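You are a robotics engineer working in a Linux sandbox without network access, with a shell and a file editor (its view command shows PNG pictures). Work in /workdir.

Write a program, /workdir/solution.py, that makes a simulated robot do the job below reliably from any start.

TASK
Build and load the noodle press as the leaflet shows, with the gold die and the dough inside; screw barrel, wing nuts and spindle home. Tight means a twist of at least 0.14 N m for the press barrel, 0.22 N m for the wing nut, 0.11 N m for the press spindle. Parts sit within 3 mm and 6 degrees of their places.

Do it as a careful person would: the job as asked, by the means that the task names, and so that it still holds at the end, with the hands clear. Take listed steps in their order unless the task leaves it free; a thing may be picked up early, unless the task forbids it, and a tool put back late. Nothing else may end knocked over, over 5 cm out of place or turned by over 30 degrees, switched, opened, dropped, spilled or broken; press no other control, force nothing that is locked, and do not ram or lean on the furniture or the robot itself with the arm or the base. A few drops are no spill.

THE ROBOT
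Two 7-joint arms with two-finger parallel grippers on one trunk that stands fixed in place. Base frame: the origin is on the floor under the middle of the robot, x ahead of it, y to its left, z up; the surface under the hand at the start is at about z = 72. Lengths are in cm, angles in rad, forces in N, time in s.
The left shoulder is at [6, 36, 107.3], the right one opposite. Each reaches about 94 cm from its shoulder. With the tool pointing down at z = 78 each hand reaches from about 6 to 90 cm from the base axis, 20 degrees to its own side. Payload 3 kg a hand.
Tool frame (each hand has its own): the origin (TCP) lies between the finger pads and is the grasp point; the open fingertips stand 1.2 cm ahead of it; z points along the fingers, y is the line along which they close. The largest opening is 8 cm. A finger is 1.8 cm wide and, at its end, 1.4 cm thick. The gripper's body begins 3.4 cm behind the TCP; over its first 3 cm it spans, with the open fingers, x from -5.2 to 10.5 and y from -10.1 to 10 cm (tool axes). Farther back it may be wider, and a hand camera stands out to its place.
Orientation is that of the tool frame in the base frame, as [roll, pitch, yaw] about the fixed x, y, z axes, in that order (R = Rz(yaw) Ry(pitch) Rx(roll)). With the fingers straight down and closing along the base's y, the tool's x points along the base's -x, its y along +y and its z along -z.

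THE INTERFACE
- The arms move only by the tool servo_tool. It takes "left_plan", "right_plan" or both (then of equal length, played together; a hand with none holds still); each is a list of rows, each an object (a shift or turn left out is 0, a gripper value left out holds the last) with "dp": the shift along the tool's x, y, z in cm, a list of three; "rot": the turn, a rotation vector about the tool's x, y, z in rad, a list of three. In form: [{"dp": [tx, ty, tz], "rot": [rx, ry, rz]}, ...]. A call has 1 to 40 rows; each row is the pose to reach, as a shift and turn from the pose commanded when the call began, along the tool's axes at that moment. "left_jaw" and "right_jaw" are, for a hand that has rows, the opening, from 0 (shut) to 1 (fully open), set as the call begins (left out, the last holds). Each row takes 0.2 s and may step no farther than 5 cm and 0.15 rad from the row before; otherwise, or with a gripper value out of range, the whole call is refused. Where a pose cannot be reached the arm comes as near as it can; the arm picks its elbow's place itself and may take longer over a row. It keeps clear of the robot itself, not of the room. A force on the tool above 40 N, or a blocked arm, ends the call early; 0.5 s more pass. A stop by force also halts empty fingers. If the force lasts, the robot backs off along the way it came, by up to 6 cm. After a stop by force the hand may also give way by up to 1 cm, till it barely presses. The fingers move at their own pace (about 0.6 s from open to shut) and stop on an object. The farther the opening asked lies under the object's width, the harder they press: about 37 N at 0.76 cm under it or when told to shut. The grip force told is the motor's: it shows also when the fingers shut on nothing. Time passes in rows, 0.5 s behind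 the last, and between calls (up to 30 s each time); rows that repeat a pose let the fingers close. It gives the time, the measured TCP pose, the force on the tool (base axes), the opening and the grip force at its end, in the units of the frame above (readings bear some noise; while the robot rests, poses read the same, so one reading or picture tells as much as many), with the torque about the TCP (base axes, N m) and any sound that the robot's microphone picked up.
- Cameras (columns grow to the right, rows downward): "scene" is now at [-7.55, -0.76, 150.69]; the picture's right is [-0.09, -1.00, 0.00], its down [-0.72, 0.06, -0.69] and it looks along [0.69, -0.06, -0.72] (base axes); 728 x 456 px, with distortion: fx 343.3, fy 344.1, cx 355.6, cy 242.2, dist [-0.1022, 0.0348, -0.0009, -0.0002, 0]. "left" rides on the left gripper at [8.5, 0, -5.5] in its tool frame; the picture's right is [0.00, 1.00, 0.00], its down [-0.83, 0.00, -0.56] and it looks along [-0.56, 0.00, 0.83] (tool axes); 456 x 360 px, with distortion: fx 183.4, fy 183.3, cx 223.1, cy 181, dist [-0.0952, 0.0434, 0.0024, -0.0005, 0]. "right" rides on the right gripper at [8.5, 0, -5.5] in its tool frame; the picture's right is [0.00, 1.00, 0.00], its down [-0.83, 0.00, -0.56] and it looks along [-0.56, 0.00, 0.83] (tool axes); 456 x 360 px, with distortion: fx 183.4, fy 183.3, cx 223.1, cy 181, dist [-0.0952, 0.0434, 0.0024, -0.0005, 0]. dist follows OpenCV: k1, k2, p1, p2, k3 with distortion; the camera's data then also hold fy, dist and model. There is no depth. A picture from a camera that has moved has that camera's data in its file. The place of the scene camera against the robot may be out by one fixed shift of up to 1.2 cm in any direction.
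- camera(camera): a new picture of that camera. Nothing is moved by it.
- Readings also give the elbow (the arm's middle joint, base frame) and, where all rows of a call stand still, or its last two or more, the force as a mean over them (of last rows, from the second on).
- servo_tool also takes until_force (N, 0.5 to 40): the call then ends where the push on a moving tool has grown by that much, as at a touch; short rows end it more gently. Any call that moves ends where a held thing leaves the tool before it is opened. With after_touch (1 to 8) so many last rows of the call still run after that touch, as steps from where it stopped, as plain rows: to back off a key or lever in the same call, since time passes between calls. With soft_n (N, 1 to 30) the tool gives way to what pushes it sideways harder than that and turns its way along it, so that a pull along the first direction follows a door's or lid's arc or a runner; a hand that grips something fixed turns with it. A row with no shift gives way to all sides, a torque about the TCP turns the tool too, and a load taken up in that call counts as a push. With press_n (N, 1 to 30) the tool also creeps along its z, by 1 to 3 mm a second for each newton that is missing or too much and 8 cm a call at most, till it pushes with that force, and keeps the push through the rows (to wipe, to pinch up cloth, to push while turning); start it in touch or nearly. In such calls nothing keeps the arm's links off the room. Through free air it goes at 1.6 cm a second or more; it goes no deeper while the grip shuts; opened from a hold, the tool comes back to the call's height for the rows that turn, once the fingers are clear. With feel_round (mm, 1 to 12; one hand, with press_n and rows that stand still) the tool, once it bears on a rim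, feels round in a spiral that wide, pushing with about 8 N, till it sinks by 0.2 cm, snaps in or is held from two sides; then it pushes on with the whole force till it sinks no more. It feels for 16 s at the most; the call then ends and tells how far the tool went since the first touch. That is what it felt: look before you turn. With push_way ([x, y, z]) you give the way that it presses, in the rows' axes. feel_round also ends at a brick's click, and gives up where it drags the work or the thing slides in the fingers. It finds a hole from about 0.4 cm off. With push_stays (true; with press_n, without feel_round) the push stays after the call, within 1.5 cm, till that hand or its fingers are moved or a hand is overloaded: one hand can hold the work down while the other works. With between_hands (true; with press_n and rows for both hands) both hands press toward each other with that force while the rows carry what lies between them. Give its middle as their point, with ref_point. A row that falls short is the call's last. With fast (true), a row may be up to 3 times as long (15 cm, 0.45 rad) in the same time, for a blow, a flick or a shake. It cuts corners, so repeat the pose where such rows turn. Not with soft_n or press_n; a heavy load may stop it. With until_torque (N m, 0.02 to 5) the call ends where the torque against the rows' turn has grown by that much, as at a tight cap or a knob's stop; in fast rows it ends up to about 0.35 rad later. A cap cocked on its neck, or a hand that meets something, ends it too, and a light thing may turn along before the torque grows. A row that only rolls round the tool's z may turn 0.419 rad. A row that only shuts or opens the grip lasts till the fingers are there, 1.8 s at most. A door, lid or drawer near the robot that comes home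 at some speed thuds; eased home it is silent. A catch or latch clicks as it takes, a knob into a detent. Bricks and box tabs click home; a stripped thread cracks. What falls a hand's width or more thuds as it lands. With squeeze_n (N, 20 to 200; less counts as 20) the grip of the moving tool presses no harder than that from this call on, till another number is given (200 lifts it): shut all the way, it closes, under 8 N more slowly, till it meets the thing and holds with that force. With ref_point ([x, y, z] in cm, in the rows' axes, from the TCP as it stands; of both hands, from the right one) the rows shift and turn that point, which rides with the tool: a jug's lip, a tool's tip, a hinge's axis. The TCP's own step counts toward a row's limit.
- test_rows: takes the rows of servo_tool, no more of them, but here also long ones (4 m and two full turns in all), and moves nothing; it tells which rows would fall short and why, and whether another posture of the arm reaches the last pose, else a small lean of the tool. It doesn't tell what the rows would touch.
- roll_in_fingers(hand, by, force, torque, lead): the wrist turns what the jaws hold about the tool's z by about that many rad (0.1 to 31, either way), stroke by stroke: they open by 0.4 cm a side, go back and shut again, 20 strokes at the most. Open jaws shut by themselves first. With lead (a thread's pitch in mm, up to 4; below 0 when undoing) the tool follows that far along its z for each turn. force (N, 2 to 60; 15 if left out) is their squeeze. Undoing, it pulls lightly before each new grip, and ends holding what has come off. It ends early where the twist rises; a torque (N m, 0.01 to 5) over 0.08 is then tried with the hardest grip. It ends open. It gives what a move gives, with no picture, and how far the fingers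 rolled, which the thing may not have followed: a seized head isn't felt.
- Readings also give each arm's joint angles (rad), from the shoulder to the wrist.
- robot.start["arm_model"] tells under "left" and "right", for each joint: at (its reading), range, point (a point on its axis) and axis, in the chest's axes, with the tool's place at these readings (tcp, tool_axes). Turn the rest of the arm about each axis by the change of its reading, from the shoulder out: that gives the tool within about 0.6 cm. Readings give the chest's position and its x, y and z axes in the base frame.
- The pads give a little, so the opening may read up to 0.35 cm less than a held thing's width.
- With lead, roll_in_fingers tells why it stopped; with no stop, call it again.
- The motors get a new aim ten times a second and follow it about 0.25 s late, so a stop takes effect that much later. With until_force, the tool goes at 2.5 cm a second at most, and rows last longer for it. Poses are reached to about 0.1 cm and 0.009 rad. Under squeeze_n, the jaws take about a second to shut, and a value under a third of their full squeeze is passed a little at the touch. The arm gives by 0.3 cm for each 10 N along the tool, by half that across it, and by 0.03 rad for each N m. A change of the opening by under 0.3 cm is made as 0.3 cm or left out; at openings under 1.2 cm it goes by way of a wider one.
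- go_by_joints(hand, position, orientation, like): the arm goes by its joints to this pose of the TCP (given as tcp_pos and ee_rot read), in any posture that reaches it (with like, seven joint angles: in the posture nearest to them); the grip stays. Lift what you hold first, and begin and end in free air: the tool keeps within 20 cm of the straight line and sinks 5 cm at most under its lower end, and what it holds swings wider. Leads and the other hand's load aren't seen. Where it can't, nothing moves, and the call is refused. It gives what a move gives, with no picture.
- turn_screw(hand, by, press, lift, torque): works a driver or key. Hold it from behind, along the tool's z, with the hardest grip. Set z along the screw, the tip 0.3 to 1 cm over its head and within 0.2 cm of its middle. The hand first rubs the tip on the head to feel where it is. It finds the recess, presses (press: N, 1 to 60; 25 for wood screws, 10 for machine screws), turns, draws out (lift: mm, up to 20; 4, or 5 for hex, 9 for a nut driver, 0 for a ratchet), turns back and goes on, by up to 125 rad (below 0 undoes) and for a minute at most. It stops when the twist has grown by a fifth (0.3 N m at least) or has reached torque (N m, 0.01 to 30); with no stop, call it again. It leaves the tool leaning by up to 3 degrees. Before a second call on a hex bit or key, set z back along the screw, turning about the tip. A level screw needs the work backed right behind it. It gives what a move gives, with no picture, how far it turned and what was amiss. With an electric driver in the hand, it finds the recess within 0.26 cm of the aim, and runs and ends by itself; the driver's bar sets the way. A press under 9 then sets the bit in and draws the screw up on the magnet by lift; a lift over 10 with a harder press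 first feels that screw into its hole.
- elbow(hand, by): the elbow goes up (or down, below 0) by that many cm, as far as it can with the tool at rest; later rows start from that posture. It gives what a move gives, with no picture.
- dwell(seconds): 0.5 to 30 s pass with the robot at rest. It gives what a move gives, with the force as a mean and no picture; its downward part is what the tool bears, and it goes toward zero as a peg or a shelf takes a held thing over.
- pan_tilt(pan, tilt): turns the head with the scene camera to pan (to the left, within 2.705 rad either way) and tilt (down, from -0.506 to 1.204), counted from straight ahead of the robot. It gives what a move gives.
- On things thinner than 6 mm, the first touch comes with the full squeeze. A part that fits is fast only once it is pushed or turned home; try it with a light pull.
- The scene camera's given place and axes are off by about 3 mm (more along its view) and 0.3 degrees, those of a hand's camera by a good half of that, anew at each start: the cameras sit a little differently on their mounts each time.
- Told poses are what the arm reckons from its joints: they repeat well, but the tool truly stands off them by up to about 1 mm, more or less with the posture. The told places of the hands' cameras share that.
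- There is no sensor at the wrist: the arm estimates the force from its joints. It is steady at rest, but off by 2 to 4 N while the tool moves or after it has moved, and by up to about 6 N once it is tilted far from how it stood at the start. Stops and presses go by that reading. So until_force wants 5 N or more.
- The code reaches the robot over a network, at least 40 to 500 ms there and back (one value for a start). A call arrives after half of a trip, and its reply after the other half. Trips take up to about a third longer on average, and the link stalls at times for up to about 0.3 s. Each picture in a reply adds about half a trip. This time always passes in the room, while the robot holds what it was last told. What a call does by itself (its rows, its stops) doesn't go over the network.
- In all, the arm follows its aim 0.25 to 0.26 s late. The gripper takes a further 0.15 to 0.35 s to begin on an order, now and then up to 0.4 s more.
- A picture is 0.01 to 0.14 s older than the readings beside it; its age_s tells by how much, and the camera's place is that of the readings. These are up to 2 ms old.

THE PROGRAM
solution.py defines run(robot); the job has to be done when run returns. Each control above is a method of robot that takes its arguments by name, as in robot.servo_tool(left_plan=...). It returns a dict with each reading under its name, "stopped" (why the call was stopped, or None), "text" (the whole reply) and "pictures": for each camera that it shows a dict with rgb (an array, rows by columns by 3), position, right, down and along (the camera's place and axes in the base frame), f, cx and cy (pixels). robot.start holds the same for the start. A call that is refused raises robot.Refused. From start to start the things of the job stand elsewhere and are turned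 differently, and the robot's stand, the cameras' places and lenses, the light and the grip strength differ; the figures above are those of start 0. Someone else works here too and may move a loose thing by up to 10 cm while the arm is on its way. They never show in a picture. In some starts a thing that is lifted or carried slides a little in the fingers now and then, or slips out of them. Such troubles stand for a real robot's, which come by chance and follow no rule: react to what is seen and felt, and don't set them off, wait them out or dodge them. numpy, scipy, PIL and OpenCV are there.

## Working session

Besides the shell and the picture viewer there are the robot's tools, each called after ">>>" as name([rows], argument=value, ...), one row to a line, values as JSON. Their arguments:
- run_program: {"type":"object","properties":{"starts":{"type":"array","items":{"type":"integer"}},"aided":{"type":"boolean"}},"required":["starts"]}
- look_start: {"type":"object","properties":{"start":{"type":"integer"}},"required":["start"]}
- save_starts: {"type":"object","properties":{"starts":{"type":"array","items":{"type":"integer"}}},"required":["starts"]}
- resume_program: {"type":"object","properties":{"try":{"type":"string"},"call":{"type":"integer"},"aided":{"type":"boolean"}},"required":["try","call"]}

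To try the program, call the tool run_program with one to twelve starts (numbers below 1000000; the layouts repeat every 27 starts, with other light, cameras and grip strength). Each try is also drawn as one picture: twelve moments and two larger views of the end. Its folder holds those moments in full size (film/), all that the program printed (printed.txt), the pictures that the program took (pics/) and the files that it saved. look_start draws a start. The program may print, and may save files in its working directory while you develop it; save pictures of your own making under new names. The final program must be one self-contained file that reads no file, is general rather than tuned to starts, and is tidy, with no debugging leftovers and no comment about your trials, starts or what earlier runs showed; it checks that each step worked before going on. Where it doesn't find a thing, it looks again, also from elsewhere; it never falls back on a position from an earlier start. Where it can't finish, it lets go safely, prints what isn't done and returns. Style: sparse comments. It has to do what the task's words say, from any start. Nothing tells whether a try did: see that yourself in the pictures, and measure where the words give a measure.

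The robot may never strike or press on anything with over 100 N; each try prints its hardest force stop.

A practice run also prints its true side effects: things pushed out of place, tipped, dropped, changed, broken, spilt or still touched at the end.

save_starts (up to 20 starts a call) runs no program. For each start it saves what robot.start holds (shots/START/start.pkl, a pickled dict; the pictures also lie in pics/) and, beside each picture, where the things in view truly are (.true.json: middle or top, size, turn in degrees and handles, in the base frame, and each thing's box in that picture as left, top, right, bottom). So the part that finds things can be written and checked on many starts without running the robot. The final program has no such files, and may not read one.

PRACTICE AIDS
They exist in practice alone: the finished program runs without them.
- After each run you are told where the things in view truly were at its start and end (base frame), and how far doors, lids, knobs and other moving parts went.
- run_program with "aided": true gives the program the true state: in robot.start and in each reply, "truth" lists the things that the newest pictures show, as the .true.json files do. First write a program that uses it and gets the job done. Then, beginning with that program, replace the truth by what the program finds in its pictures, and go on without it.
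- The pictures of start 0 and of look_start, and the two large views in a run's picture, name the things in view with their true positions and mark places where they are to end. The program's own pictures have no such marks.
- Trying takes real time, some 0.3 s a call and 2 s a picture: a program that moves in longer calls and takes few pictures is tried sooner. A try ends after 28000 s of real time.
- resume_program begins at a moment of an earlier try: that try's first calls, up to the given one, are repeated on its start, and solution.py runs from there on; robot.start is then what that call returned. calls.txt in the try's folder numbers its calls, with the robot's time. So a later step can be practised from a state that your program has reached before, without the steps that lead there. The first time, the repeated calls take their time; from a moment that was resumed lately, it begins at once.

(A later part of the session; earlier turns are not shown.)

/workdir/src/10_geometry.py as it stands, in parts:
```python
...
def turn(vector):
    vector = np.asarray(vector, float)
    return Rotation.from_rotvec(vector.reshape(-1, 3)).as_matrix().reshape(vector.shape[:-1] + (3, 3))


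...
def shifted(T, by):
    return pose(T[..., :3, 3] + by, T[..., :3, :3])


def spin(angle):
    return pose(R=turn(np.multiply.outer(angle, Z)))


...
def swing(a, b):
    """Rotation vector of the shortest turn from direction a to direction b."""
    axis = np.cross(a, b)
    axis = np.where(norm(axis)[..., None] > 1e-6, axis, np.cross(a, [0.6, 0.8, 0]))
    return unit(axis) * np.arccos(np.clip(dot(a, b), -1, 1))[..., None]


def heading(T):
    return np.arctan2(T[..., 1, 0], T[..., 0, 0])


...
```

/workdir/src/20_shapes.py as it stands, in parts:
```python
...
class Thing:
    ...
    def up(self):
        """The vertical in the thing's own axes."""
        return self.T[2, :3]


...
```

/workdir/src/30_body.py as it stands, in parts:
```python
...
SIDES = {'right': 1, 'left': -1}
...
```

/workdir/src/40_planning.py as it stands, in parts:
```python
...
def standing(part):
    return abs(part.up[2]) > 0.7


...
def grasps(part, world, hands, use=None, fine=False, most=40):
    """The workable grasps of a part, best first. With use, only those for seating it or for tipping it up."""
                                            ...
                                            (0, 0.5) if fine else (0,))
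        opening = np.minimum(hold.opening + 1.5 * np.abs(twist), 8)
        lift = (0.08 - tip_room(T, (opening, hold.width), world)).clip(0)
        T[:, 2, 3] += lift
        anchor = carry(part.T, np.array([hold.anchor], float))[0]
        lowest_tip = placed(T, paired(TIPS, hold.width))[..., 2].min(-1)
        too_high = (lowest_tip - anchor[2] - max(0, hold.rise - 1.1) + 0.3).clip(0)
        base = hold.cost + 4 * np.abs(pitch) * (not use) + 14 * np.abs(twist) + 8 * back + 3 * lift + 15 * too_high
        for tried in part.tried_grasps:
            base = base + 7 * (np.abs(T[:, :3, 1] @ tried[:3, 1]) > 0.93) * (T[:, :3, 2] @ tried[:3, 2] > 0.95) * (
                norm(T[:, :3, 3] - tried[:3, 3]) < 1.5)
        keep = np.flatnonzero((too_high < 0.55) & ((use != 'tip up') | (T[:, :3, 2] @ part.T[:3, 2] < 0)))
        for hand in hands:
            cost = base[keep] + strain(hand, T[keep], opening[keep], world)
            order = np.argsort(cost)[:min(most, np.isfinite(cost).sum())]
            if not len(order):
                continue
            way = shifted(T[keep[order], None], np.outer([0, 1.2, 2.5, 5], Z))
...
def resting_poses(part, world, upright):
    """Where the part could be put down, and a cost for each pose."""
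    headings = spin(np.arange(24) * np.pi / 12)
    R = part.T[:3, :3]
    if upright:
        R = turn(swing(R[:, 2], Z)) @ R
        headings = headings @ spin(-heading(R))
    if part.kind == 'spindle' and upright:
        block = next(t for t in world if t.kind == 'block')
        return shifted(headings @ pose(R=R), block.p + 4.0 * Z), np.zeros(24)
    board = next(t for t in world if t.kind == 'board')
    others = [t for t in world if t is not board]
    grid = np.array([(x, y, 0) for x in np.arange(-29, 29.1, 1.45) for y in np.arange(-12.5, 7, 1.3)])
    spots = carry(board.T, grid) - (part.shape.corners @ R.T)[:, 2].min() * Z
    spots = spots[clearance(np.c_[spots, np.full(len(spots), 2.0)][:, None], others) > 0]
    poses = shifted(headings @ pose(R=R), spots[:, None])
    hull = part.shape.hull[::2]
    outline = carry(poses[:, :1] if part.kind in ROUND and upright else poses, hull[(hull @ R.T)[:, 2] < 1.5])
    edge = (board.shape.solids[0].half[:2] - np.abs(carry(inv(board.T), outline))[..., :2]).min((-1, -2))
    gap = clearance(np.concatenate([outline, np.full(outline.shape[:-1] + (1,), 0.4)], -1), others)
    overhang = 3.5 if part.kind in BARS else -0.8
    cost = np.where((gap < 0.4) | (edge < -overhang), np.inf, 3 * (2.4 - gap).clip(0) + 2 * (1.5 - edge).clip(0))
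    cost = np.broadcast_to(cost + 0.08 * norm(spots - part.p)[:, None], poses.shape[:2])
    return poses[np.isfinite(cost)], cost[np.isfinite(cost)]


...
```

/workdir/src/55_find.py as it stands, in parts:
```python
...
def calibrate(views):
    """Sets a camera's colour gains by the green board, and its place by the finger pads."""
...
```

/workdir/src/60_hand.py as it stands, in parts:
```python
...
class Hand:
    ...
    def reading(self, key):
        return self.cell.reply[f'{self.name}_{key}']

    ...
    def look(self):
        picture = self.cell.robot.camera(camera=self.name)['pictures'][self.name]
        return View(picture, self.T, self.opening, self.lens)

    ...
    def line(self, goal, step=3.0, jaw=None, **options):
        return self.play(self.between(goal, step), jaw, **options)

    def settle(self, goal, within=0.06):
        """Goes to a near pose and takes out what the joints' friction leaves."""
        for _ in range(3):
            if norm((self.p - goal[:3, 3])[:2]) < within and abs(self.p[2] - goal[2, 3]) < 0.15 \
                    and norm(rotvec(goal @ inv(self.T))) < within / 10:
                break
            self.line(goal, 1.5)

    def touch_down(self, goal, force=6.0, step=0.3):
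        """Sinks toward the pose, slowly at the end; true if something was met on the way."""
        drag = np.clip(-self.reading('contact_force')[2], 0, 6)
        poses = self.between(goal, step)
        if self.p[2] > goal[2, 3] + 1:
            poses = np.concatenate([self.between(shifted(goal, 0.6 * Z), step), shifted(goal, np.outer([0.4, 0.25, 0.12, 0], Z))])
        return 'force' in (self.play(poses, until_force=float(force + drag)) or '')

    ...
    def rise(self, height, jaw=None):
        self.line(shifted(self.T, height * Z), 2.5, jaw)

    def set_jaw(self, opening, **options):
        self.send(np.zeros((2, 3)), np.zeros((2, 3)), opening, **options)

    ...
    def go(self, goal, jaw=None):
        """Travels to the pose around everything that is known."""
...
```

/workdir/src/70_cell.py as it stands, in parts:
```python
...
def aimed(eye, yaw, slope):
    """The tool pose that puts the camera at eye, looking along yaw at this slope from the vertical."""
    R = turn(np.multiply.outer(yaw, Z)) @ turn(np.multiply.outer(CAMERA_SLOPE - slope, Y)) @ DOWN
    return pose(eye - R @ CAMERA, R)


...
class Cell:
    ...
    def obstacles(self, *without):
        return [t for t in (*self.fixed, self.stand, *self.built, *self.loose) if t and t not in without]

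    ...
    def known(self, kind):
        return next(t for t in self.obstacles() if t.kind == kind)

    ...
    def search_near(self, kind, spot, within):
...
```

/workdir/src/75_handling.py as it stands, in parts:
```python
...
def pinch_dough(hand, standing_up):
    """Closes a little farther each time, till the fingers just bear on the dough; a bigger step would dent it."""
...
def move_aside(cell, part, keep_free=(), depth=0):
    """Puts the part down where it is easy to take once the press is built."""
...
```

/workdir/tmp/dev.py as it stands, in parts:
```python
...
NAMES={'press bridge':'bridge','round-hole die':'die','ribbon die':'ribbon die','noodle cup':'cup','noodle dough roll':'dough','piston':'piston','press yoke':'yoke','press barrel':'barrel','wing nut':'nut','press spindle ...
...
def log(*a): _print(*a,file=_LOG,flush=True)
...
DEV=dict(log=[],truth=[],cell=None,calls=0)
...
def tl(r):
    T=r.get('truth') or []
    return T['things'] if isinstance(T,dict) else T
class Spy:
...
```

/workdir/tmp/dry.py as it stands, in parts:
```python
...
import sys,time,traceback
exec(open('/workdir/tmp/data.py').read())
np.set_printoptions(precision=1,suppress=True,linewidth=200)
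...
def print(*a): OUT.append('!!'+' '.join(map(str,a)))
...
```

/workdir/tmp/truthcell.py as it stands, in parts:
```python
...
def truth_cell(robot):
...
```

```bash
cd /workdir; cat > tmp/sub.py <<'E'
def sub(f,a,b,n=1):
    f='/workdir/'+f if f.startswith(('tmp','src')) else f
    s=open(f).read(); assert s.count(a)>=1,(f,a)
    if n==1: assert s.count(a)==1,(f,a,s.count(a))
    open(f,'w').write(s.replace(a,b))
G0,SH,B,P,V,F,H,C,G,S=['src/'+x for x in '10_geometry.py 20_shapes.py 30_body.py 40_planning.py 50_view.py 55_find.py 60_hand.py 70_cell.py 75_handling.py 80_steps.py'.split()]
E
python3 - <<'E'
exec(open('/workdir/tmp/sub.py').read())
sub(P,'''        headings = headings @ spin(-heading(R))
''','''        headings = headings @ spin(-heading(R))
    elif part.kind == 'nut' and part.up[2] < -0.35:
        R = turn(swing(R[:, 1] * np.sign(R[2, 1]), Z)) @ R
''')
sub(P,'''        for tried in part.tried_grasps:
''','''        base += 0 if hold.axis is None or standing(part) else 40 * max(0, abs(part.up @ hold.axis) - 0.35)
        for tried in part.tried_grasps:
''')
sub(P,"            base = base + 7 *","            base += 7 *")
E
export OMP_NUM_THREADS=1; (python3 tmp/dry.py 10 & python3 tmp/dry.py 18; wait) | sed 's/.*yoke/yoke/' | cut -c1-400
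cat > tmp/x.py <<'E'
exec_src=None
E
cat tmp/truthcell.py > tmp/x.py; cat >> tmp/x.py <<'E'
def tr(h,name):
    h.look(); return [(t['centre'],t['yaw'],t['tilt']) for t in tl(DEV['last']) if NAMES.get(t['name'])==name]
def dough_test(cell):
    h=cell.hands['right']; d=cell.known('dough')
    for k in range(6):
        G=grasps(d,cell.obstacles(d),['right'],'seat')
        for t in d.tried_grasps: G=[g for g in G if abs(g.T[:3,1]@t[:3,1])<0.95] or G
        g=G[0]; d.tried_grasps.append(g.T)
        h.go(shifted(g.T,4*Z),4.6); c=tr(h,'dough')[0]
        T=shifted(g.T,(np.array(c[0])-d.p)*[1,1,0]+np.random.default_rng(k).normal(size=3)*[.07,.07,0]); h.settle(shifted(T,3*Z)); h.touch_down(T,8,0.45)
        try: pinch_dough(h,True)
        except Trouble as e: log(e)
        T=h.T; h.rise(1.0); F=[]
        for i in range(4):
            h.line(shifted(T,np.array([.6*(-1)**i,0,1.0]))@spin(.3*(-1)**i)); cell.reply=cell.robot.dwell(seconds=3); F.append('%.2f/%.1f'%(h.opening,h.reading('grasp_force')))
        h.line(shifted(T,1.0*Z)); e=tr(h,'dough')
        log('HOLD',c[1],*F,e); h.line(shifted(T,0.05*Z),0.3); h.set_jaw(4.6); h.rise(4)
def run(robot):
    try:
        cell=truth_cell(Spy(robot))
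        if cell.home[1,3]>1:
            for n,h in cell.hands.items(): h.go(aimed(np.array([69,22*-SIDES[n],105]),0,.42),8); calibrate([h.look()]) 
            cell.loose=[t for t in cell.loose if t.kind!='yoke']; cell.search_near('yoke',np.array([89.7,13.7,73]),4)
            move_aside(cell,cell.known('bridge'))
            move_aside(cell,cell.known('yoke'))
        else: dough_test(cell)
    except Exception: print(traceback.format_exc()[-1500:])
    pickle.dump(DEV['log'],open('log.pkl','wb')); pickle.dump(DEV.get('readings'),open('readings.pkl','wb'))
E
bash tmp/mkdev.sh tmp/x.py
```

```text
yoke(62,-7):r0 nut(64,6):r8>(61,10) nut(60,10):l16>(65,4) nut(66,4):l0 [5.3] nut(59,-36):r10>(62,-32) nut(62,-32):r14>(67,-22) nut(67,-22):r0 [5.3] spindle(76,-30):r7>(73,-29) spindle(74,-29):r4>(82,-29) spindle(82,-29):r0 [5.2] !!The press is built and loaded.
yoke(62,10):r0 nut(68,9):r15>(62,11) nut(62,12):l0 [5.3] nut(56,-22):r14>(62,-22) nut(62,-22):l14>(61,-22) nut(62,-22):r0 [5.3] spindle(76,-34):r4>(82,-29) spindle(82,-29):r0 [5.2] !!The press is built and loaded.
```

>>> run_program(starts=[8,4,10,14,15,16,18,20], aided=true)

```text
start 8: the program ran to its end; ended at 88 s after 37 calls; force stops 0; side effects: none; picture: runs/038_start8/film.png
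truly, at the start (base frame, cm): press bridge middle [82.0, 23.5, 74.6], turned -90.0 degrees; round-hole die middle [73.2, 21.8, 73.1], turned 156.0 degrees; noodle cup middle [70.0, -26.5, 74.4], turned 54.0 degrees; noodle dough roll middle [85.0, -35.5, 73.6], turned -170.0 degrees; piston middle [62.4, -12.1, 74.1], turned -114.0 degrees; press yoke middle [89.7, 13.7, 72.9], turned 84.0 degrees; press barrel middle [61.0, -24.6, 75.5], turned -76.0 degrees; wing nut middle [69.6, 1.1, 73.4], turned -90.0 degrees; wing nut middle [74.6, -15.8, 73.4], turned -3.0 degrees; press spindle middle [85.4, -14.9, 74.5], turned -117.0 degrees; ribbon die middle [64.0, 27.0, 73.1], turned -90.0 degrees; press stand middle [77.5, 2.0, 81.7], turned -90.0 degrees; noodle press kit board middle [73.0, 2.0, 73.7], turned -90.0 degrees
truly, at the end (base frame, cm): press bridge middle [63.2, 13.6, 73.4], turned -90.0 degrees; round-hole die middle [73.2, 21.8, 73.1], turned 156.0 degrees; piston middle [62.4, -12.1, 74.1], turned -114.0 degrees; press yoke middle [89.7, 13.7, 72.9], turned 84.0 degrees; press barrel middle [61.0, -24.6, 75.5], turned -76.0 degrees; wing nut middle [69.2, 3.6, 73.4], turned 115.0 degrees; press spindle middle [85.4, -14.9, 74.5], turned -117.0 degrees; noodle press kit board middle [73.0, 2.0, 73.7], turned -90.0 degrees; press stand middle [77.5, 2.0, 81.7], turned -90.0 degrees; ribbon die middle [64.0, 27.0, 73.1], turned -90.0 degrees; noodle press leaflet middle [107.9, 9.3, 85.3], turned -97.0 degrees
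truly, parts that move: table drawer twelve slides from 0 (shut) to 270 (open) mm: 0 at the start, 0 to 0 on the way, 0 at the end
Traceback (most recent call last):
  File "solution.py", line 2110, in run
    move_aside(cell,cell.known('yoke'))
    ~~~~~~~~~~^^^^^^^^^^^^^^^^^^^^^^^^^
  File "solution.py", line 1629, in move_aside
    move = take(cell, part, lambda world: plan_step(part, world, hands, None, future), depth)
  File "solution.py", line 1458, in take
    if clear_way(cell, part, plan, move, depth):
       ~~~~~~~~~^^^^^^^^^^^^^^^^^^^^^^^^^^^^^^^
  File "solution.py", line 1653, in clear_way
    if not cell.built and depth < 2 and ease(part, [*cell.fixed, cell.stand]) >= AWKWARD and make_room(cell, part, depth):
                                                                                             ~~~~~~~~~^^^^^^^^^^^^^^^^^^^
  File "solution.py", line 1701, in make_room
    move_aside(cell, other, [Thing('stand', freed.place @ freed.grasp.in_hand)], depth + 1)
    ~~~~~~~~~~^^^^^^^^^^^^^^^^^^^^^^^^^^^^^^^^^^^^^^^^^^^^^^^^^^^^^^^^^^^^^^^^^^^^^^^^^^^^^
  File "solution.py", line 1631, in move_aside
    put_down(cell, cell.hands[move.grasp.hand], move.place)
    ~~~~~~~~^^^^^^^^^^^^^^^^^^^^^^^^^^^^^^^^^^^^^^^^^^^^^^^
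  File "solution.py", line 1539, in put_down
    hand.go(shifted(place, 2 * Z))
    ~~~~~~~^^^^^^^^^^^^^^^^^^^^^^^
  File "solution.py", line 1191, in go
    self.check_hold()
    ~~~~~~~~~~~~~~~^^
  File "solution.py", line 1090, in check_hold
    raise Trouble(f'the {self.load.kind} slipped in the fingers')
<run_path>.Trouble: the nut slipped in the fingers

start 4: the program ran to its end; ended at 273 s after 182 calls; force stops 0; side effects: none; picture: runs/038_start4/film.png
truly, at the start (base frame, cm): press bridge middle [82.0, 13.5, 74.6], turned -90.0 degrees; round-hole die middle [62.4, 0.1, 73.1], turned 101.0 degrees; noodle cup middle [70.8, -41.3, 74.2], turned -74.0 degrees; noodle dough roll middle [73.1, -31.5, 74.2], turned 106.0 degrees; piston middle [56.9, -26.1, 73.8], turned 178.0 degrees; press yoke middle [65.8, 5.4, 73.2], turned -87.0 degrees; press barrel middle [89.0, -11.6, 75.4], turned 101.0 degrees; wing nut middle [87.3, -4.2, 73.4], turned 174.0 degrees; wing nut middle [59.9, -16.1, 73.4], turned -155.0 degrees; press spindle middle [61.8, -8.7, 74.5], turned -58.0 degrees; ribbon die middle [64.0, 17.0, 73.1], turned -90.0 degrees; noodle press kit board middle [73.0, -8.0, 73.7], turned -90.0 degrees; press stand middle [77.5, -8.0, 81.7], turned -90.0 degrees
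truly, at the end (base frame, cm): press bridge middle [82.0, 13.5, 74.6], turned -90.0 degrees; round-hole die middle [62.4, 0.1, 73.1], turned 101.0 degrees; noodle cup middle [70.8, -41.3, 74.2], turned -74.0 degrees; noodle dough roll middle [73.5, -31.7, 74.2], turned 102.0 degrees; piston middle [56.9, -26.1, 73.8], turned 178.0 degrees; press yoke middle [65.8, 5.4, 73.2], turned -87.0 degrees; press barrel middle [89.0, -11.6, 75.4], turned 102.0 degrees; wing nut middle [87.7, -4.2, 73.4], turned 174.0 degrees; wing nut middle [60.2, -16.0, 73.4], turned -155.0 degrees; press spindle middle [61.8, -8.7, 74.5], turned -58.0 degrees; noodle press kit board middle [73.0, -8.0, 73.7], turned -90.0 degrees; press stand middle [77.5, -8.0, 81.7], turned -90.0 degrees; noodle press leaflet middle [106.9, -2.3, 85.3], turned -98.0 degrees

start 10: the program ran to its end; ended at 314 s after 186 calls; force stops 0; side effects: none; picture: runs/038_start10/film.png
truly, at the start (base frame, cm): press bridge middle [82.0, 18.5, 74.6], turned -90.0 degrees; round-hole die middle [67.9, -0.1, 73.1], turned -175.0 degrees; noodle cup middle [60.8, -28.8, 74.4], turned -52.0 degrees; noodle dough roll middle [60.6, -10.0, 74.2], turned 176.0 degrees; piston middle [68.8, -34.5, 74.1], turned 101.0 degrees; press yoke middle [69.1, 16.6, 74.3], turned -35.0 degrees; press barrel middle [89.9, -32.8, 75.2], turned 19.0 degrees; wing nut middle [64.4, 5.7, 73.4], turned 82.0 degrees; wing nut middle [59.1, -36.3, 72.7], turned -34.0 degrees; press spindle middle [76.5, -30.0, 74.5], turned 163.0 degrees; ribbon die middle [64.0, 22.0, 73.1], turned -90.0 degrees; noodle press kit board middle [73.0, -3.0, 73.7], turned -90.0 degrees; press stand middle [77.5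, -3.0, 81.7], turned -90.0 degrees
truly, at the end (base frame, cm): press bridge middle [82.0, 18.5, 74.6], turned -90.0 degrees; round-hole die middle [67.9, -0.1, 73.1], turned -175.0 degrees; noodle cup middle [60.8, -28.8, 74.4], turned -52.0 degrees; noodle dough roll middle [60.9, -10.0, 74.2], turned 150.0 degrees; piston middle [68.8, -34.5, 74.1], turned 101.0 degrees; press yoke middle [69.1, 16.6, 74.3], turned -35.0 degrees; press barrel middle [89.9, -32.8, 75.2], turned 19.0 degrees; wing nut middle [64.4, 5.4, 73.4], turned 82.0 degrees; wing nut middle [59.1, -36.3, 72.7], turned -34.0 degrees; press spindle middle [76.5, -30.0, 74.5], turned 163.0 degrees; noodle press kit board middle [73.0, -3.0, 73.7], turned -90.0 degrees; press stand middle [77.5, -3.0, 81.7], turned -90.0 degrees; ribbon die middle [64.0, 22.0, 73.1], turned -90.0 degrees; noodle press leaflet middle [102.8, 1.4, 85.3], turned -100.0 degrees

start 14: the program ran to its end; ended at 334 s after 229 calls; force stops 0; side effects: noodle dough broken; picture: runs/038_start14/film.png
truly, at the start (base frame, cm): press bridge middle [82.0, 18.5, 74.6], turned -90.0 degrees; round-hole die middle [62.8, 6.8, 73.1], turned 60.0 degrees; noodle cup middle [58.2, -35.9, 74.3], turned -144.0 degrees; noodle dough roll middle [74.1, -31.7, 74.2], turned -74.0 degrees; piston middle [63.3, -20.6, 74.1], turned 68.0 degrees; press yoke middle [73.0, 18.5, 74.4], turned -90.0 degrees; press barrel middle [71.0, -25.3, 75.5], turned 10.0 degrees; wing nut middle [67.4, -0.4, 73.4], turned 39.0 degrees; wing nut middle [56.4, -11.0, 72.8], turned 143.0 degrees; press spindle middle [91.0, -35.6, 73.9], turned 161.0 degrees; ribbon die middle [64.0, 22.0, 73.1], turned -90.0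 degrees; noodle press kit board middle [73.0, -3.0, 73.7], turned -90.0 degrees; press stand middle [77.5, -3.0, 81.7], turned -90.0 degrees
truly, at the end (base frame, cm): press bridge middle [82.0, 18.5, 74.6], turned -90.0 degrees; round-hole die middle [62.8, 6.8, 73.1], turned 60.0 degrees; noodle cup middle [58.2, -35.9, 74.3], turned -144.0 degrees; noodle dough roll middle [74.4, -32.0, 74.2], turned -71.0 degrees; piston middle [63.3, -20.6, 74.1], turned 68.0 degrees; press yoke middle [73.0, 18.5, 74.4], turned -90.0 degrees; press barrel middle [71.0, -25.3, 75.5], turned 10.0 degrees; wing nut middle [67.6, -0.2, 73.4], turned 39.0 degrees; wing nut middle [56.4, -11.0, 72.8], turned 143.0 degrees; press spindle middle [91.0, -35.6, 73.9], turned 161.0 degrees; noodle press kit board middle [73.0, -3.0, 73.7], turned -90.0 degrees; press stand middle [77.5, -3.0, 81.7], turned -90.0 degrees; noodle press leaflet middle [100.4, -4.7, 85.3], turned -88.0 degrees

start 15: the program ran to its end; ended at 329 s after 216 calls; force stops 0; side effects: noodle dough broken; picture: runs/038_start15/film.png
truly, at the start (base frame, cm): press bridge middle [82.0, 18.5, 74.6], turned -90.0 degrees; round-hole die middle [64.0, 14.0, 73.1], turned -90.0 degrees; noodle cup middle [69.3, -37.1, 74.1], turned -113.0 degrees; noodle dough roll middle [72.1, -20.0, 74.2], turned 165.0 degrees; piston middle [83.9, -42.1, 73.5], turned -152.0 degrees; press yoke middle [65.7, 11.7, 74.0], turned -168.0 degrees; press barrel middle [84.1, -22.4, 75.5], turned -81.0 degrees; wing nut middle [65.2, 5.8, 73.4], turned -8.0 degrees; wing nut middle [78.1, -31.9, 73.4], turned -114.0 degrees; press spindle middle [87.9, -8.8, 74.5], turned -18.0 degrees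; ribbon die middle [64.0, 22.0, 73.1], turned -90.0 degrees; noodle press kit board middle [73.0, -3.0, 73.7], turned -90.0 degrees; press stand middle [77.5, -3.0, 81.7], turned -90.0 degrees
truly, at the end (base frame, cm): press bridge middle [82.0, 18.5, 74.6], turned -90.0 degrees; round-hole die middle [64.0, 14.1, 73.1], turned -90.0 degrees; noodle cup middle [69.3, -37.1, 74.1], turned -113.0 degrees; noodle dough roll middle [71.9, -19.8, 74.2], turned 178.0 degrees; piston middle [83.9, -42.1, 73.5], turned -152.0 degrees; press yoke middle [65.7, 11.6, 74.0], turned -169.0 degrees; press barrel middle [84.1, -22.4, 75.5], turned -81.0 degrees; wing nut middle [65.2, 5.8, 73.4], turned -8.0 degrees; wing nut middle [78.1, -31.9, 73.4], turned -114.0 degrees; press spindle middle [87.9, -8.8, 74.5], turned -17.0 degrees; noodle press kit board middle [73.0, -3.0, 73.7], turned -90.0 degrees; press stand middle [77.5, -3.0, 81.7], turned -90.0 degrees; noodle press leaflet middle [105.6, -4.6, 85.3], turned -99.0 degrees; ribbon die middle [64.0, 22.0, 73.1], turned -90.0 degrees

start 16: the program ran to its end; ended at 317 s after 179 calls; force stops 0; side effects: none; picture: runs/038_start16/film.png
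truly, at the start (base frame, cm): press bridge middle [82.0, 13.5, 74.6], turned -90.0 degrees; round-hole die middle [64.0, 9.0, 73.1], turned -90.0 degrees; noodle cup middle [64.8, -37.9, 74.4], turned -3.0 degrees; noodle dough roll middle [67.9, -16.2, 74.2], turned 104.0 degrees; piston middle [74.8, -32.7, 74.1], turned -163.0 degrees; press yoke middle [73.0, 13.5, 74.4], turned -90.0 degrees; press barrel middle [80.1, -39.4, 75.5], turned -177.0 degrees; wing nut middle [69.3, 7.1, 73.4], turned -88.0 degrees; wing nut middle [69.3, -23.4, 73.4], turned 53.0 degrees; press spindle middle [88.8, -43.4, 73.9], turned 33.0 degrees; ribbon die middle [64.0, 17.0, 73.1], turned -90.0 degrees; press stand middle [77.5, -8.0, 81.7], turned -90.0 degrees; noodle press kit board middle [73.0, -8.0, 73.7], turned -90.0 degrees
truly, at the end (base frame, cm): press bridge middle [82.0, 13.5, 74.6], turned -90.0 degrees; round-hole die middle [64.0, 9.0, 73.1], turned -90.0 degrees; noodle cup middle [64.8, -37.9, 74.4], turned -3.0 degrees; noodle dough roll middle [67.8, -16.4, 74.2], turned 98.0 degrees; piston middle [74.8, -32.7, 74.1], turned -163.0 degrees; press yoke middle [73.0, 13.5, 74.4], turned -90.0 degrees; press barrel middle [80.1, -39.4, 75.5], turned -177.0 degrees; wing nut middle [69.3, 6.9, 73.4], turned -88.0 degrees; wing nut middle [69.5, -23.1, 73.4], turned 53.0 degrees; press spindle middle [88.8, -43.4, 73.9], turned 33.0 degrees; noodle press kit board middle [73.0, -8.0, 73.7], turned -90.0 degrees; press stand middle [77.2, -7.2, 81.7], turned -91.0 degrees; ribbon die middle [64.0, 17.0, 73.1], turned -90.0 degrees; noodle press leaflet middle [105.9, -5.2, 85.3], turned -82.0 degrees

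start 18: the program ran to its end; ended at 290 s after 184 calls; force stops 0; side effects: none; picture: runs/038_start18/film.png
truly, at the start (base frame, cm): press bridge middle [82.0, 18.5, 74.6], turned -90.0 degrees; round-hole die middle [64.0, 0.6, 73.1], turned -58.0 degrees; noodle cup middle [68.2, -30.2, 74.4], turned -10.0 degrees; noodle dough roll middle [65.5, -22.6, 74.2], turned -33.0 degrees; piston middle [86.7, -36.1, 73.8], turned -15.0 degrees; press yoke middle [73.0, 18.5, 74.4], turned -90.0 degrees; press barrel middle [86.1, -20.7, 75.5], turned -18.0 degrees; wing nut middle [68.1, 9.2, 73.4], turned -91.0 degrees; wing nut middle [56.1, -22.4, 72.7], turned -132.0 degrees; press spindle middle [76.5, -34.3, 74.5], turned -138.0 degrees; ribbon die middle [64.0, 22.0, 73.1], turned -90.0 degrees; noodle press kit board middle [73.0, -3.0, 73.7], turned -90.0 degrees; press stand middle [77.5, -3.0, 81.7], turned -90.0 degrees
truly, at the end (base frame, cm): press bridge middle [82.0, 18.5, 74.6], turned -90.0 degrees; round-hole die middle [64.0, 0.6, 73.1], turned -58.0 degrees; noodle cup middle [68.2, -30.2, 74.4], turned -10.0 degrees; noodle dough roll middle [66.0, -22.5, 74.2], turned -38.0 degrees; piston middle [86.7, -36.1, 73.8], turned -15.0 degrees; press yoke middle [73.0, 18.5, 74.4], turned -90.0 degrees; press barrel middle [86.1, -20.7, 75.5], turned -18.0 degrees; wing nut middle [68.1, 9.5, 73.4], turned -91.0 degrees; wing nut middle [56.1, -22.4, 72.7], turned -132.0 degrees; press spindle middle [76.5, -34.3, 74.5], turned -138.0 degrees; noodle press kit board middle [73.0, -3.0, 73.7], turned -90.0 degrees; press stand middle [77.5, -3.0, 81.7], turned -90.0 degrees; noodle press leaflet middle [103.4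, -3.9, 85.3], turned -83.0 degrees; ribbon die middle [64.0, 22.0, 73.1], turned -90.0 degrees

start 20: the program ran to its end; ended at 292 s after 192 calls; force stops 0; side effects: none; picture: runs/038_start20/film.png
truly, at the start (base frame, cm): press bridge middle [82.0, 18.5, 74.6], turned -90.0 degrees; round-hole die middle [64.0, 14.0, 73.1], turned -90.0 degrees; noodle cup middle [82.3, -37.2, 74.1], turned -119.0 degrees; noodle dough roll middle [64.2, -10.2, 74.2], turned 21.0 degrees; piston middle [88.9, -22.7, 73.9], turned -121.0 degrees; press yoke middle [62.9, 14.3, 74.2], turned 58.0 degrees; press barrel middle [56.3, -6.4, 75.3], turned -13.0 degrees; wing nut middle [76.3, 12.1, 73.4], turned -45.0 degrees; wing nut middle [69.6, -21.8, 73.4], turned 3.0 degrees; press spindle middle [62.0, -31.7, 74.5], turned -101.0 degrees; ribbon die middle [64.0, 22.0, 73.1], turned -90.0 degrees; press stand middle [77.5, -3.0, 81.7], turned -90.0 degrees; noodle press kit board middle [73.0, -3.0, 73.7], turned -90.0 degrees
truly, at the end (base frame, cm): press bridge middle [82.0, 18.5, 74.6], turned -90.0 degrees; round-hole die middle [64.0, 14.0, 73.1], turned -90.0 degrees; noodle cup middle [82.3, -37.3, 74.1], turned -119.0 degrees; noodle dough roll middle [63.6, -10.2, 74.2], turned 18.0 degrees; piston middle [88.9, -22.7, 73.9], turned -121.0 degrees; press yoke middle [62.9, 14.3, 74.2], turned 58.0 degrees; press barrel middle [56.3, -6.4, 75.3], turned -13.0 degrees; wing nut middle [76.5, 11.9, 73.4], turned -45.0 degrees; wing nut middle [69.9, -21.8, 73.4], turned 3.0 degrees; press spindle middle [62.0, -31.7, 74.5], turned -101.0 degrees; noodle press kit board middle [73.0, -3.0, 73.7], turned -90.0 degrees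; press stand middle [77.5, -3.0, 81.7], turned -90.0 degrees; ribbon die middle [64.0, 22.0, 73.1], turned -90.0 degrees; noodle press leaflet middle [105.8, 4.5, 85.3], turned -92.0 degrees
```

```bash
cd /workdir; for s in 4 10 14 15 16 18 20; do echo == $s; awk '/pinch/{printf "%s:%s/%s,%s ", $6,$7,$8,$9; next} /elbow/{next} {print}' runs/038_start$s/log.txt | sed 's/0\([ ,]\)/\1/g; s/HOLD/\n   HOLD/' | cut -c1-330; done; cut -c1-200 runs/038_start8/log.txt | head -30
```

```text
== 4
2.92:2.92/0.7,1.0 2.86:3.03/0.0,0.0 2.81:2.75/0.8,2.0 
   HOLD 106. 2.79/3. 2.82/3.8 2.82/3.6 2.82/3.3 [([73.1, -31.5, 74.8], 103., 0)]
2.92:2.89/0.5,0.5 2.86:2.99/0.1,0.1 2.81:2.65/2.0,1.7 2.75:2.79/1.0,1.2 
   HOLD 103. 2.82/2.7 2.86/3.6 2.86/3.1 2.86/3. [([73.2, -31.5, 74.8], 109., 0)]
2.92:2.92/1.0,0.5 2.86:3.03/0.0,0.0 2.81:2.75/0.7,1.2 
   HOLD 109. 2.75/0.7 2.75/1.1 2.75/0.9 2.75/1.2 [([73.2, -31.6, 75.2], 108., 0)]
2.92:2.92/1.2,0.7 2.86:3.03/0.0,0.1 2.81:2.75/1.1,1.4 
   HOLD 108. 2.75/1.2 2.75/0.6 2.75/1.4 2.75/1.4 [([73.5, -31.8, 75.2], 108., 0)]
2.92:2.89/0.6,0.3 2.86:2.89/1.2,1.6 2.81:2.72/0.7,1.4 
   HOLD 109. 2.72/1.3 2.72/1.5 2.72/1.7 2.72/1.1 [([73.4, -31.7, 75.2], 102., 0)]
   > ['right hand out of reach, approached as far as the arm can: row 1']
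2.92:2.89/0.1,0.3 2.86:2.99/0.0,0.0 2.81:2.99/0.1,0.0    > stop: stopped in row 2 (right hand): the held thing left the tool; the commanded pose is now the measured one
2.75:2.72/1.6,1.1 
   HOLD 102. 2.72/1.4 2.72/1.3 2.72/1.4 2.72/1.4 [([73.4, -31.7, 75.3], 102., 0)]
== 10
2.92:2.92/1.0,0.6 2.86:2.88/1.2,1.6 2.81:2.82/0.8,0.8 
   HOLD 176. 2.82/0.7 2.82/0.2 2.82/0.8 2.82/0.9 [([60.5, -10.1, 75.2], 169., 0)]
2.92:2.92/0.4,1.4 2.86:2.72/2.0,1.4 2.81:2.84/0.9,1.1 
   HOLD 169. 2.84/1.2 2.84/0.7 2.84/0.7 2.84/0.3 [([60.6, -9.8, 75.3], 169., 0)]
   > ['right hand out of reach, approached as far as the arm can: row 1']
2.92:2.94/0.7,1.0 2.86:2.88/1.4,1.5 2.81:2.80/0.3,1.0    > stop: stopped in row 2 (right hand): the held thing left the tool; the commanded pose is now the measured one
2.75:2.76/1.3,0.9 
   HOLD 169. 2.76/1.2 2.76/1.4 2.76/1.4 2.76/1.4 [([60.7, -10., 75.2], 159., 0)]
2.92:2.92/0.7,0.3 2.86:2.84/0.6,0.5 2.81:2.68/1.8,1.4    > stop: stopped in row 2 (right hand): the held thing left the tool; the commanded pose is now the measured one
2.75:2.68/1.8,1.4 
   HOLD 159. 2.68/1.6 2.68/1.9 2.68/1.9 2.68/1.2 [([61., -10.1, 75.1], 159., 0)]
   > ['right hand out of reach, approached as far as the arm can: row 1']
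2.92:2.94/0.1,0.0 2.86:2.88/0.7,1.3 2.81:2.80/0.5,0.7    > stop: stopped in row 2 (right hand): the held thing left the tool; the commanded pose is now the measured one
2.75:2.76/0.9,0.8 
   HOLD 159. 2.76/1.3 2.76/1.1 2.76/1.1 2.76/0.6 [([60.9, -10.1, 75.2], 157., 0)]
   > ['right hand out of reach, approached as far as the arm can: row 1']
2.92:2.96/0.1,0.1 2.86:2.88/0.8,1.4 2.81:2.82/1.0,0.9 
   HOLD 157. 2.82/0.9 2.82/1.3 2.82/0.9 2.82/1.1 [([60.9, -10., 75.2], 150., 0)]
== 14
2.92:2.91/0.1,0.3 2.86:2.86/0.6,0.4 2.81:2.68/1.5,1.5 2.75:2.73/0.1,0.0 2.70:2.83/0.0,0.0 2.64:2.83/0.1,0.1 2.59:2.63/1.0,0.9 
   HOLD -74. 2.63/0.9 2.63/0.9 2.63/0.9 2.63/1.1 [([74.2, -31.6, 75.3], -73., 0)]
2.92:2.91/0.1,0.0 2.86:2.91/0.0,0.0 2.81:2.83/1.4,1.0 
   HOLD -73. 2.83/0.5 2.83/0.5 2.83/0.6 2.83/1.5 [([74.2, -31.7, 75.2], -74., 0)]
   > ['right hand out of reach, approached as far as the arm can: row 1']
2.92:2.94/0.0,0.0 2.86:2.83/0.0,0.1 2.81:2.83/0.1,0.0 2.75:2.83/0.1,0.0 2.70:2.83/0.0,0.0 2.64:2.57/1.4,1.0 
   HOLD -74. 2.57/0.9 2.57/1. 2.57/1.3 2.57/0.9 [([74.2, -31.9, 75.2], -73., 0)]
2.92:2.89/0.1,0.0 2.86:2.89/0.2,0.0 2.81:2.78/0.0,0.1 2.75:2.78/0.0,0.0 2.70:2.78/0.0,0.0 2.64:2.78/0.1,0.1 2.59:2.55/2.4,2.0 
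   HOLD -73. 2.60/3.2 2.60/3.4 2.60/3.9 2.57/2.9 [([74.5, -31.8, 75.0], -72., 0)]
2.92:2.94/0.0,0.0 2.86:2.83/0.0,0.1 2.81:2.83/0.0,0.1 2.75:2.83/0.1,0.0 2.70:2.70/0.0,0.1 2.64:2.81/0.1,0.0 2.59:2.60/2.2,3.1    > stop: stopped in row 3 (right hand): the held thing left the tool; the commanded pose is now the measured one
   > stop: stopped in row 5 (right hand): the held thing left the tool; the commanded pose is now the measured one
   > stop: stopped in row 4 (right hand): the held thing left the tool; the commanded pose is now the measured one
   > stop: stopped in row 3 (right hand): the held thing left the tool; the commanded pose is now the measured one

   HOLD -71. 2.60/3.1 2.63/3.1 2.60/3. 2.57/2.4 [([74.4, -31.9, 74.8], -71., 0)]
2.92:2.91/0.1,0.1 2.86:2.91/0.0,0.1 2.81:2.81/0.1,0.1 2.75:2.81/0.1,0.1 2.70:2.81/0.0,0.0 2.64:2.81/0.1,0.0 2.59:2.55/1.4,1.5    > stop: stopped in row 3 (right hand): the held thing left the tool; the commanded pose is now the measured one
   > stop: stopped in row 1 (right hand): the held thing left the tool; the commanded pose is now the measured one

   HOLD -71. 2.60/2.8 2.60/3.2 2.63/3.5 2.57/2.2 [([74.1, -31.9, 74.7], -58., 0)]
== 15
2.92:2.92/0.1,0.7 2.86:2.86/0.8,1.1 2.81:2.82/0.0,0.1 2.75:2.75/1.1,0.5 2.70:2.69/0.9,1.3 
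   HOLD 165. 2.72/1.6 2.72/2.2 2.72/1.7 2.72/1.7 [([72.1, -19.9, 75.1], 168., 0)]
2.92:2.96/0.8,0.4 2.86:2.86/0.9,0.8 2.81:2.82/0.9,0.7 
   HOLD 168. 2.86/2.1 2.86/1.8 2.86/1.5 2.86/2.2 [([72.1, -19.9, 75.0], 168., 0)]
   > ['right hand out of reach, approached as far as the arm can: row 1']
2.92:2.96/0.1,0.0 2.86:2.86/0.1,0.1 2.81:2.86/0.1,0.1 2.75:2.62/2.0,1.7    > stop: stopped in row 2 (right hand): the held thing left the tool; the commanded pose is now the measured one
2.70:2.72/10.9,0.0 2.64:2.65/1.1,0.8 
   HOLD 168. 2.65/1. 2.65/1.4 2.65/0.7 2.65/0.8 [([72.2, -19.9, 75.2], 172., 0)]
   > ['right hand out of reach, approached as far as the arm can: row 1']
2.92:2.96/0.1,0.1 2.86:2.86/0.2,0.6 2.81:2.82/0.6,0.6 
   HOLD 171. 2.82/0.7 2.82/1.1 2.82/1.2 2.82/1. [([72.2, -20., 75.2], 171., 0)]
2.92:2.92/0.0,0.1 2.86:2.92/0.1,0.0 2.81:2.82/0.0,0.1 2.75:2.72/0.1,0.1 2.70:2.72/0.0,0.1 2.64:2.65/0.4,0.7 2.59:2.58/0.4,1.2 2.53:2.55/1.6,1.5 
   HOLD 172. 2.55/1.4 2.55/1.4 2.62/3.2 2.62/2.9 [([71.9, -19.7, 75.0], 178., 0)]
2.92:2.92/0.0,0.0 2.86:2.82/0.1,0.1 2.81:2.82/0.1,0.0 2.75:2.72/0.0,0.1 2.70:2.72/0.1,0.2 2.64:2.65/0.2,0.3 2.59:2.58/0.3,0.5 2.53:2.58/2.6,1.3 
   HOLD 178. 2.62/2.9 2.62/2.4 2.62/3.2 2.62/2.8 [([71.9, -19.8, 75.0], 178., 0)]
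== 16
2.92:2.81/1.1,0.9 2.86:3.04/0.1,0.1 2.81:2.81/0.8,1.3 
   HOLD 104. 2.81/1. 2.81/1.1 2.81/1.3 2.81/0.6 [([67.9, -16.3, 75.1], 105., 0)]
2.92:2.96/0.0,0.0 2.86:2.77/0.0,0.3 2.81:2.96/0.0,0.0 2.75:2.70/1.1,1.5 
   HOLD 105. 2.70/1.1 2.70/1.3 2.70/1.6 2.70/1. [([67.8, -16.3, 75.2], 103., 0)]
   > ['right hand out of reach, approached as far as the arm can: row 1']
2.92:2.81/0.8,0.1 2.86:3.00/0.0,0.0 2.81:2.81/0.5,0.3    > stop: stopped in row 2 (right hand): the held thing left the tool; the commanded pose is now the measured one
2.75:2.74/1.3,1.1 
   HOLD 104. 2.74/0.9 2.74/1.8 2.74/0.8 2.74/1.6 [([67.8, -16.4, 75.2], 103., 0)]
   > ['right hand out of reach, approached as far as the arm can: row 1']
2.92:2.89/0.0,0.1 2.86:3.00/0.1,0.1 2.81:2.74/1.0,1.4 
   HOLD 102. 2.74/1.5 2.74/1.4 2.77/3. 2.77/3. [([68., -15.9, 74.5], 102., 1)]
2.92:2.85/1.7,0.7 2.86:2.96/0.0,0.0 2.81:2.96/0.1,0.2    > stop: stopped in row 2 (right hand): the held thing left the tool; the commanded pose is now the measured one
2.75:2.70/1.7,1.5 
   HOLD 101. 2.70/1.3 2.70/1.8 2.70/1.1 2.70/1.5 [([67.9, -16.5, 75.1], 96., 0)]
2.92:2.89/0.1,0.5 2.86:3.00/0.0,0.0 2.81:2.74/0.7,0.9 
   HOLD 96. 2.74/1.1 2.74/0.8 2.74/0.9 2.74/1.1 [([67.7, -16., 75.2], 100., 1)]
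== 18
2.92:2.96/0.2,0.0 2.86:2.96/0.1,0.0 2.81:2.96/0.1,0.0    > stop: stopped in row 2 (right hand): the held thing left the tool; the commanded pose is now the measured one
2.75:2.70/0.5,1.5    > stop: stopped in row 2 (right hand): the held thing left the tool; the commanded pose is now the measured one
2.70:2.62/1.8,2.5 
   HOLD -33. 2.62/2.4 2.62/2.4 2.62/2.2 2.62/1.6 [([65.6, -22.6, 75.3], -31., 0)]
2.92:2.91/0.8,1.5 2.86:3.01/0.0,0.0 2.81:2.74/1.5,1.1 
   HOLD -31. 2.74/1.4 2.74/1.4 2.74/1.1 2.74/1.9 [([65.6, -22.5, 75.2], -37., 0)]
   > ['right hand out of reach, approached as far as the arm can: row 1']
2.92:2.98/0.1,0.1 2.86:2.70/2.0,1.6 2.81:2.74/1.6,1.4 
   HOLD -37. 2.74/0.6 2.74/1.1 2.74/1.3 2.74/1.5 [([65.6, -22.3, 75.2], -37., 1)]
   > ['right hand out of reach, approached as far as the arm can: row 1']
2.92:2.86/1.2,0.7 2.86:2.90/0.1,0.2 2.81:2.75/2.0,2.3 
   HOLD -37. 2.77/2.7 2.78/3.9 2.75/2.5 2.75/2.1 [([66., -22.5, 74.7], -40., 1)]
2.92:2.90/0.8,0.4 2.86:2.85/0.3,0.8 2.81:2.75/1.3,1.1 
   HOLD -40. 2.75/1.4 2.75/0.9 2.75/0.7 2.75/1. [([66., -22.4, 75.2], -39., 0)]
2.92:3.07/0.1,0.0 2.86:2.98/0.1,0.0 2.81:2.82/0.5,0.4 2.75:2.74/1.0,1.4 
   HOLD -39. 2.74/1.3 2.74/1.1 2.74/1.8 2.74/1.4 [([65.9, -22.4, 75.2], -38., 1)]
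== 20
2.92:2.93/1.1,0.1 2.86:2.85/0.4,0.7 2.81:2.66/1.0,2.1 2.75:2.75/0.0,0.0 2.70:2.85/0.1,0.1 2.64:2.58/1.1,1.4 
   HOLD 21. 2.60/0.9 2.60/1.2 2.60/1. 2.66/2.6 [([64.1, -10.2, 74.7], 17., 0)]
2.92:2.96/0.1,0.1 2.86:2.89/0.4,0.6 2.81:2.81/1.4,1.5 
   HOLD 17. 2.81/0.7 2.81/0.2 2.81/0.9 2.81/1.2 [([64.2, -10.1, 75.2], 18., 0)]
   > ['right hand out of reach, approached as far as the arm can: row 1']
2.92:2.94/0.2,0.6 2.86:2.87/0.7,1.0 2.81:2.79/2.0,0.7 
   HOLD 18. 2.81/1.9 2.81/1.3 2.87/3.1 2.87/2.3 [([64.1, -10.1, 75.0], 18., 0)]
   > ['right hand out of reach, approached as far as the arm can: row 1']
2.92:2.96/0.1,0.0 2.86:2.87/0.0,0.1 2.81:2.77/0.2,0.3 2.75:2.77/0.0,0.0 2.70:2.72/2.0,0.8 
   HOLD 18. 2.72/0.6 2.72/1.4 2.72/0.8 2.72/0.9 [([64., -10.3, 75.1], 20., 0)]
2.92:2.96/0.1,0.1 2.86:2.87/0.1,0.0 2.81:2.87/0.0,0.2 2.75:2.77/0.5,0.4 2.70:2.70/0.8,0.8 
   HOLD 20. 2.70/1. 2.70/1.2 2.70/0.9 2.70/0.5 [([63.8, -10.2, 75.2], 19., 0)]
2.92:2.96/0.0,0.1 2.86:2.87/0.2,0.0 2.81:2.77/0.6,0.7 
   HOLD 19. 2.79/0.9 2.79/1.3 2.79/1.5 2.79/0.7 [([63.7, -10.2, 75.2], 18., 0)]
   > ['left hand out of reach, approached as far as the arm can: row 1']
  23 #10 v2 elbow left 0.30 0.04
  23 #11 v3 closely yoke 1.05 [89.72 13.66 72.83] t8 y-96.0 ERR [ 0.02 -0.04 -0.07] t8 y84
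  30 #13 v4 look bridge 0.99 [81.93 23.54 74.6 ] t0 y-90.1 ERR [-0.07  0.04  0.  ] t0 y-90
  33 #15 v5 look bridge 1.01 [81.94 23.48 74.58] t0 y-90.1 ERR [-0.06 -0.02 -0.02] t0 y-90
  33 #15 v5 both bridge 1.00 [81.94 23.5  74.59] t0 y-90.1 ERR [-0.06  0.   -0.01] t0 y-90
  33 #15 v5 move bridge 1.88 [81.94 23.5  74.59] t0 y-90.1 left hold((0, 0, 0), 5.8, '') [63.1 13.6 74. ]
  43 #18 v5 grip bridge 5.79 27.20 [-0.04 -0.   -0.03]
   > ['right hand out of reach, approached as far as the arm can: row 1']
  68 #27 v5 elbow right -0.39 -0.21
  68 #28 v6 look nut 0.83 [69.7   1.47 73.42] t90 ERR [0.1  0.07 0.02] t90 y-90
   > ['right hand out of reach, approached as far as the arm can: row 1']
  72 #30 v6 elbow right -0.26 -0.26
  72 #31 v7 look nut 0.83 [69.66  1.38 73.42] t90 ERR [ 0.06 -0.02  0.02] t90 y-90
  72 #31 v7 both nut 0.82 [69.67  1.41 73.42] t90 ERR [0.07 0.01 0.02] t90 y-90
  72 #31 v7 move nut 15.70 [69.67  1.41 73.42] t90 right hold((0, 0, 0.75), 3.7, 'tip up') [62.77 -7.17 74.76]
   > ['right hand out of reach, approached as far as the arm can: row 1']
  77 #33 v7 elbow right -0.25 -0.25
  83 #35 v7 grip nut 3.63 27.20 [-0.02  0.03 -0.02]
   > stop: stopped in row 7 (right hand): the held thing left the tool; the commanded pose is now the measured one
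   > ['heard: thud']
!! Traceback (most recent call last):
  File "solution.py", line 2110, in run
    move_aside(cell,cell.known('yoke'))
    ~~~~~~~~~~^^^^^^^^^^^^^^^^^^^^^^^^^
  File "solution.py", line 1629, in move_aside
    move = take(cell, part, lambda world: plan_step(part, world, hands, None, future), depth)
  File "solution.py", line 1458, in take
    if clear_way(cell, part, plan, move, depth):
       ~~~~~~~~~^^^^^^^^^^^^^^^^^^^^^^^^^^^^^^^
```

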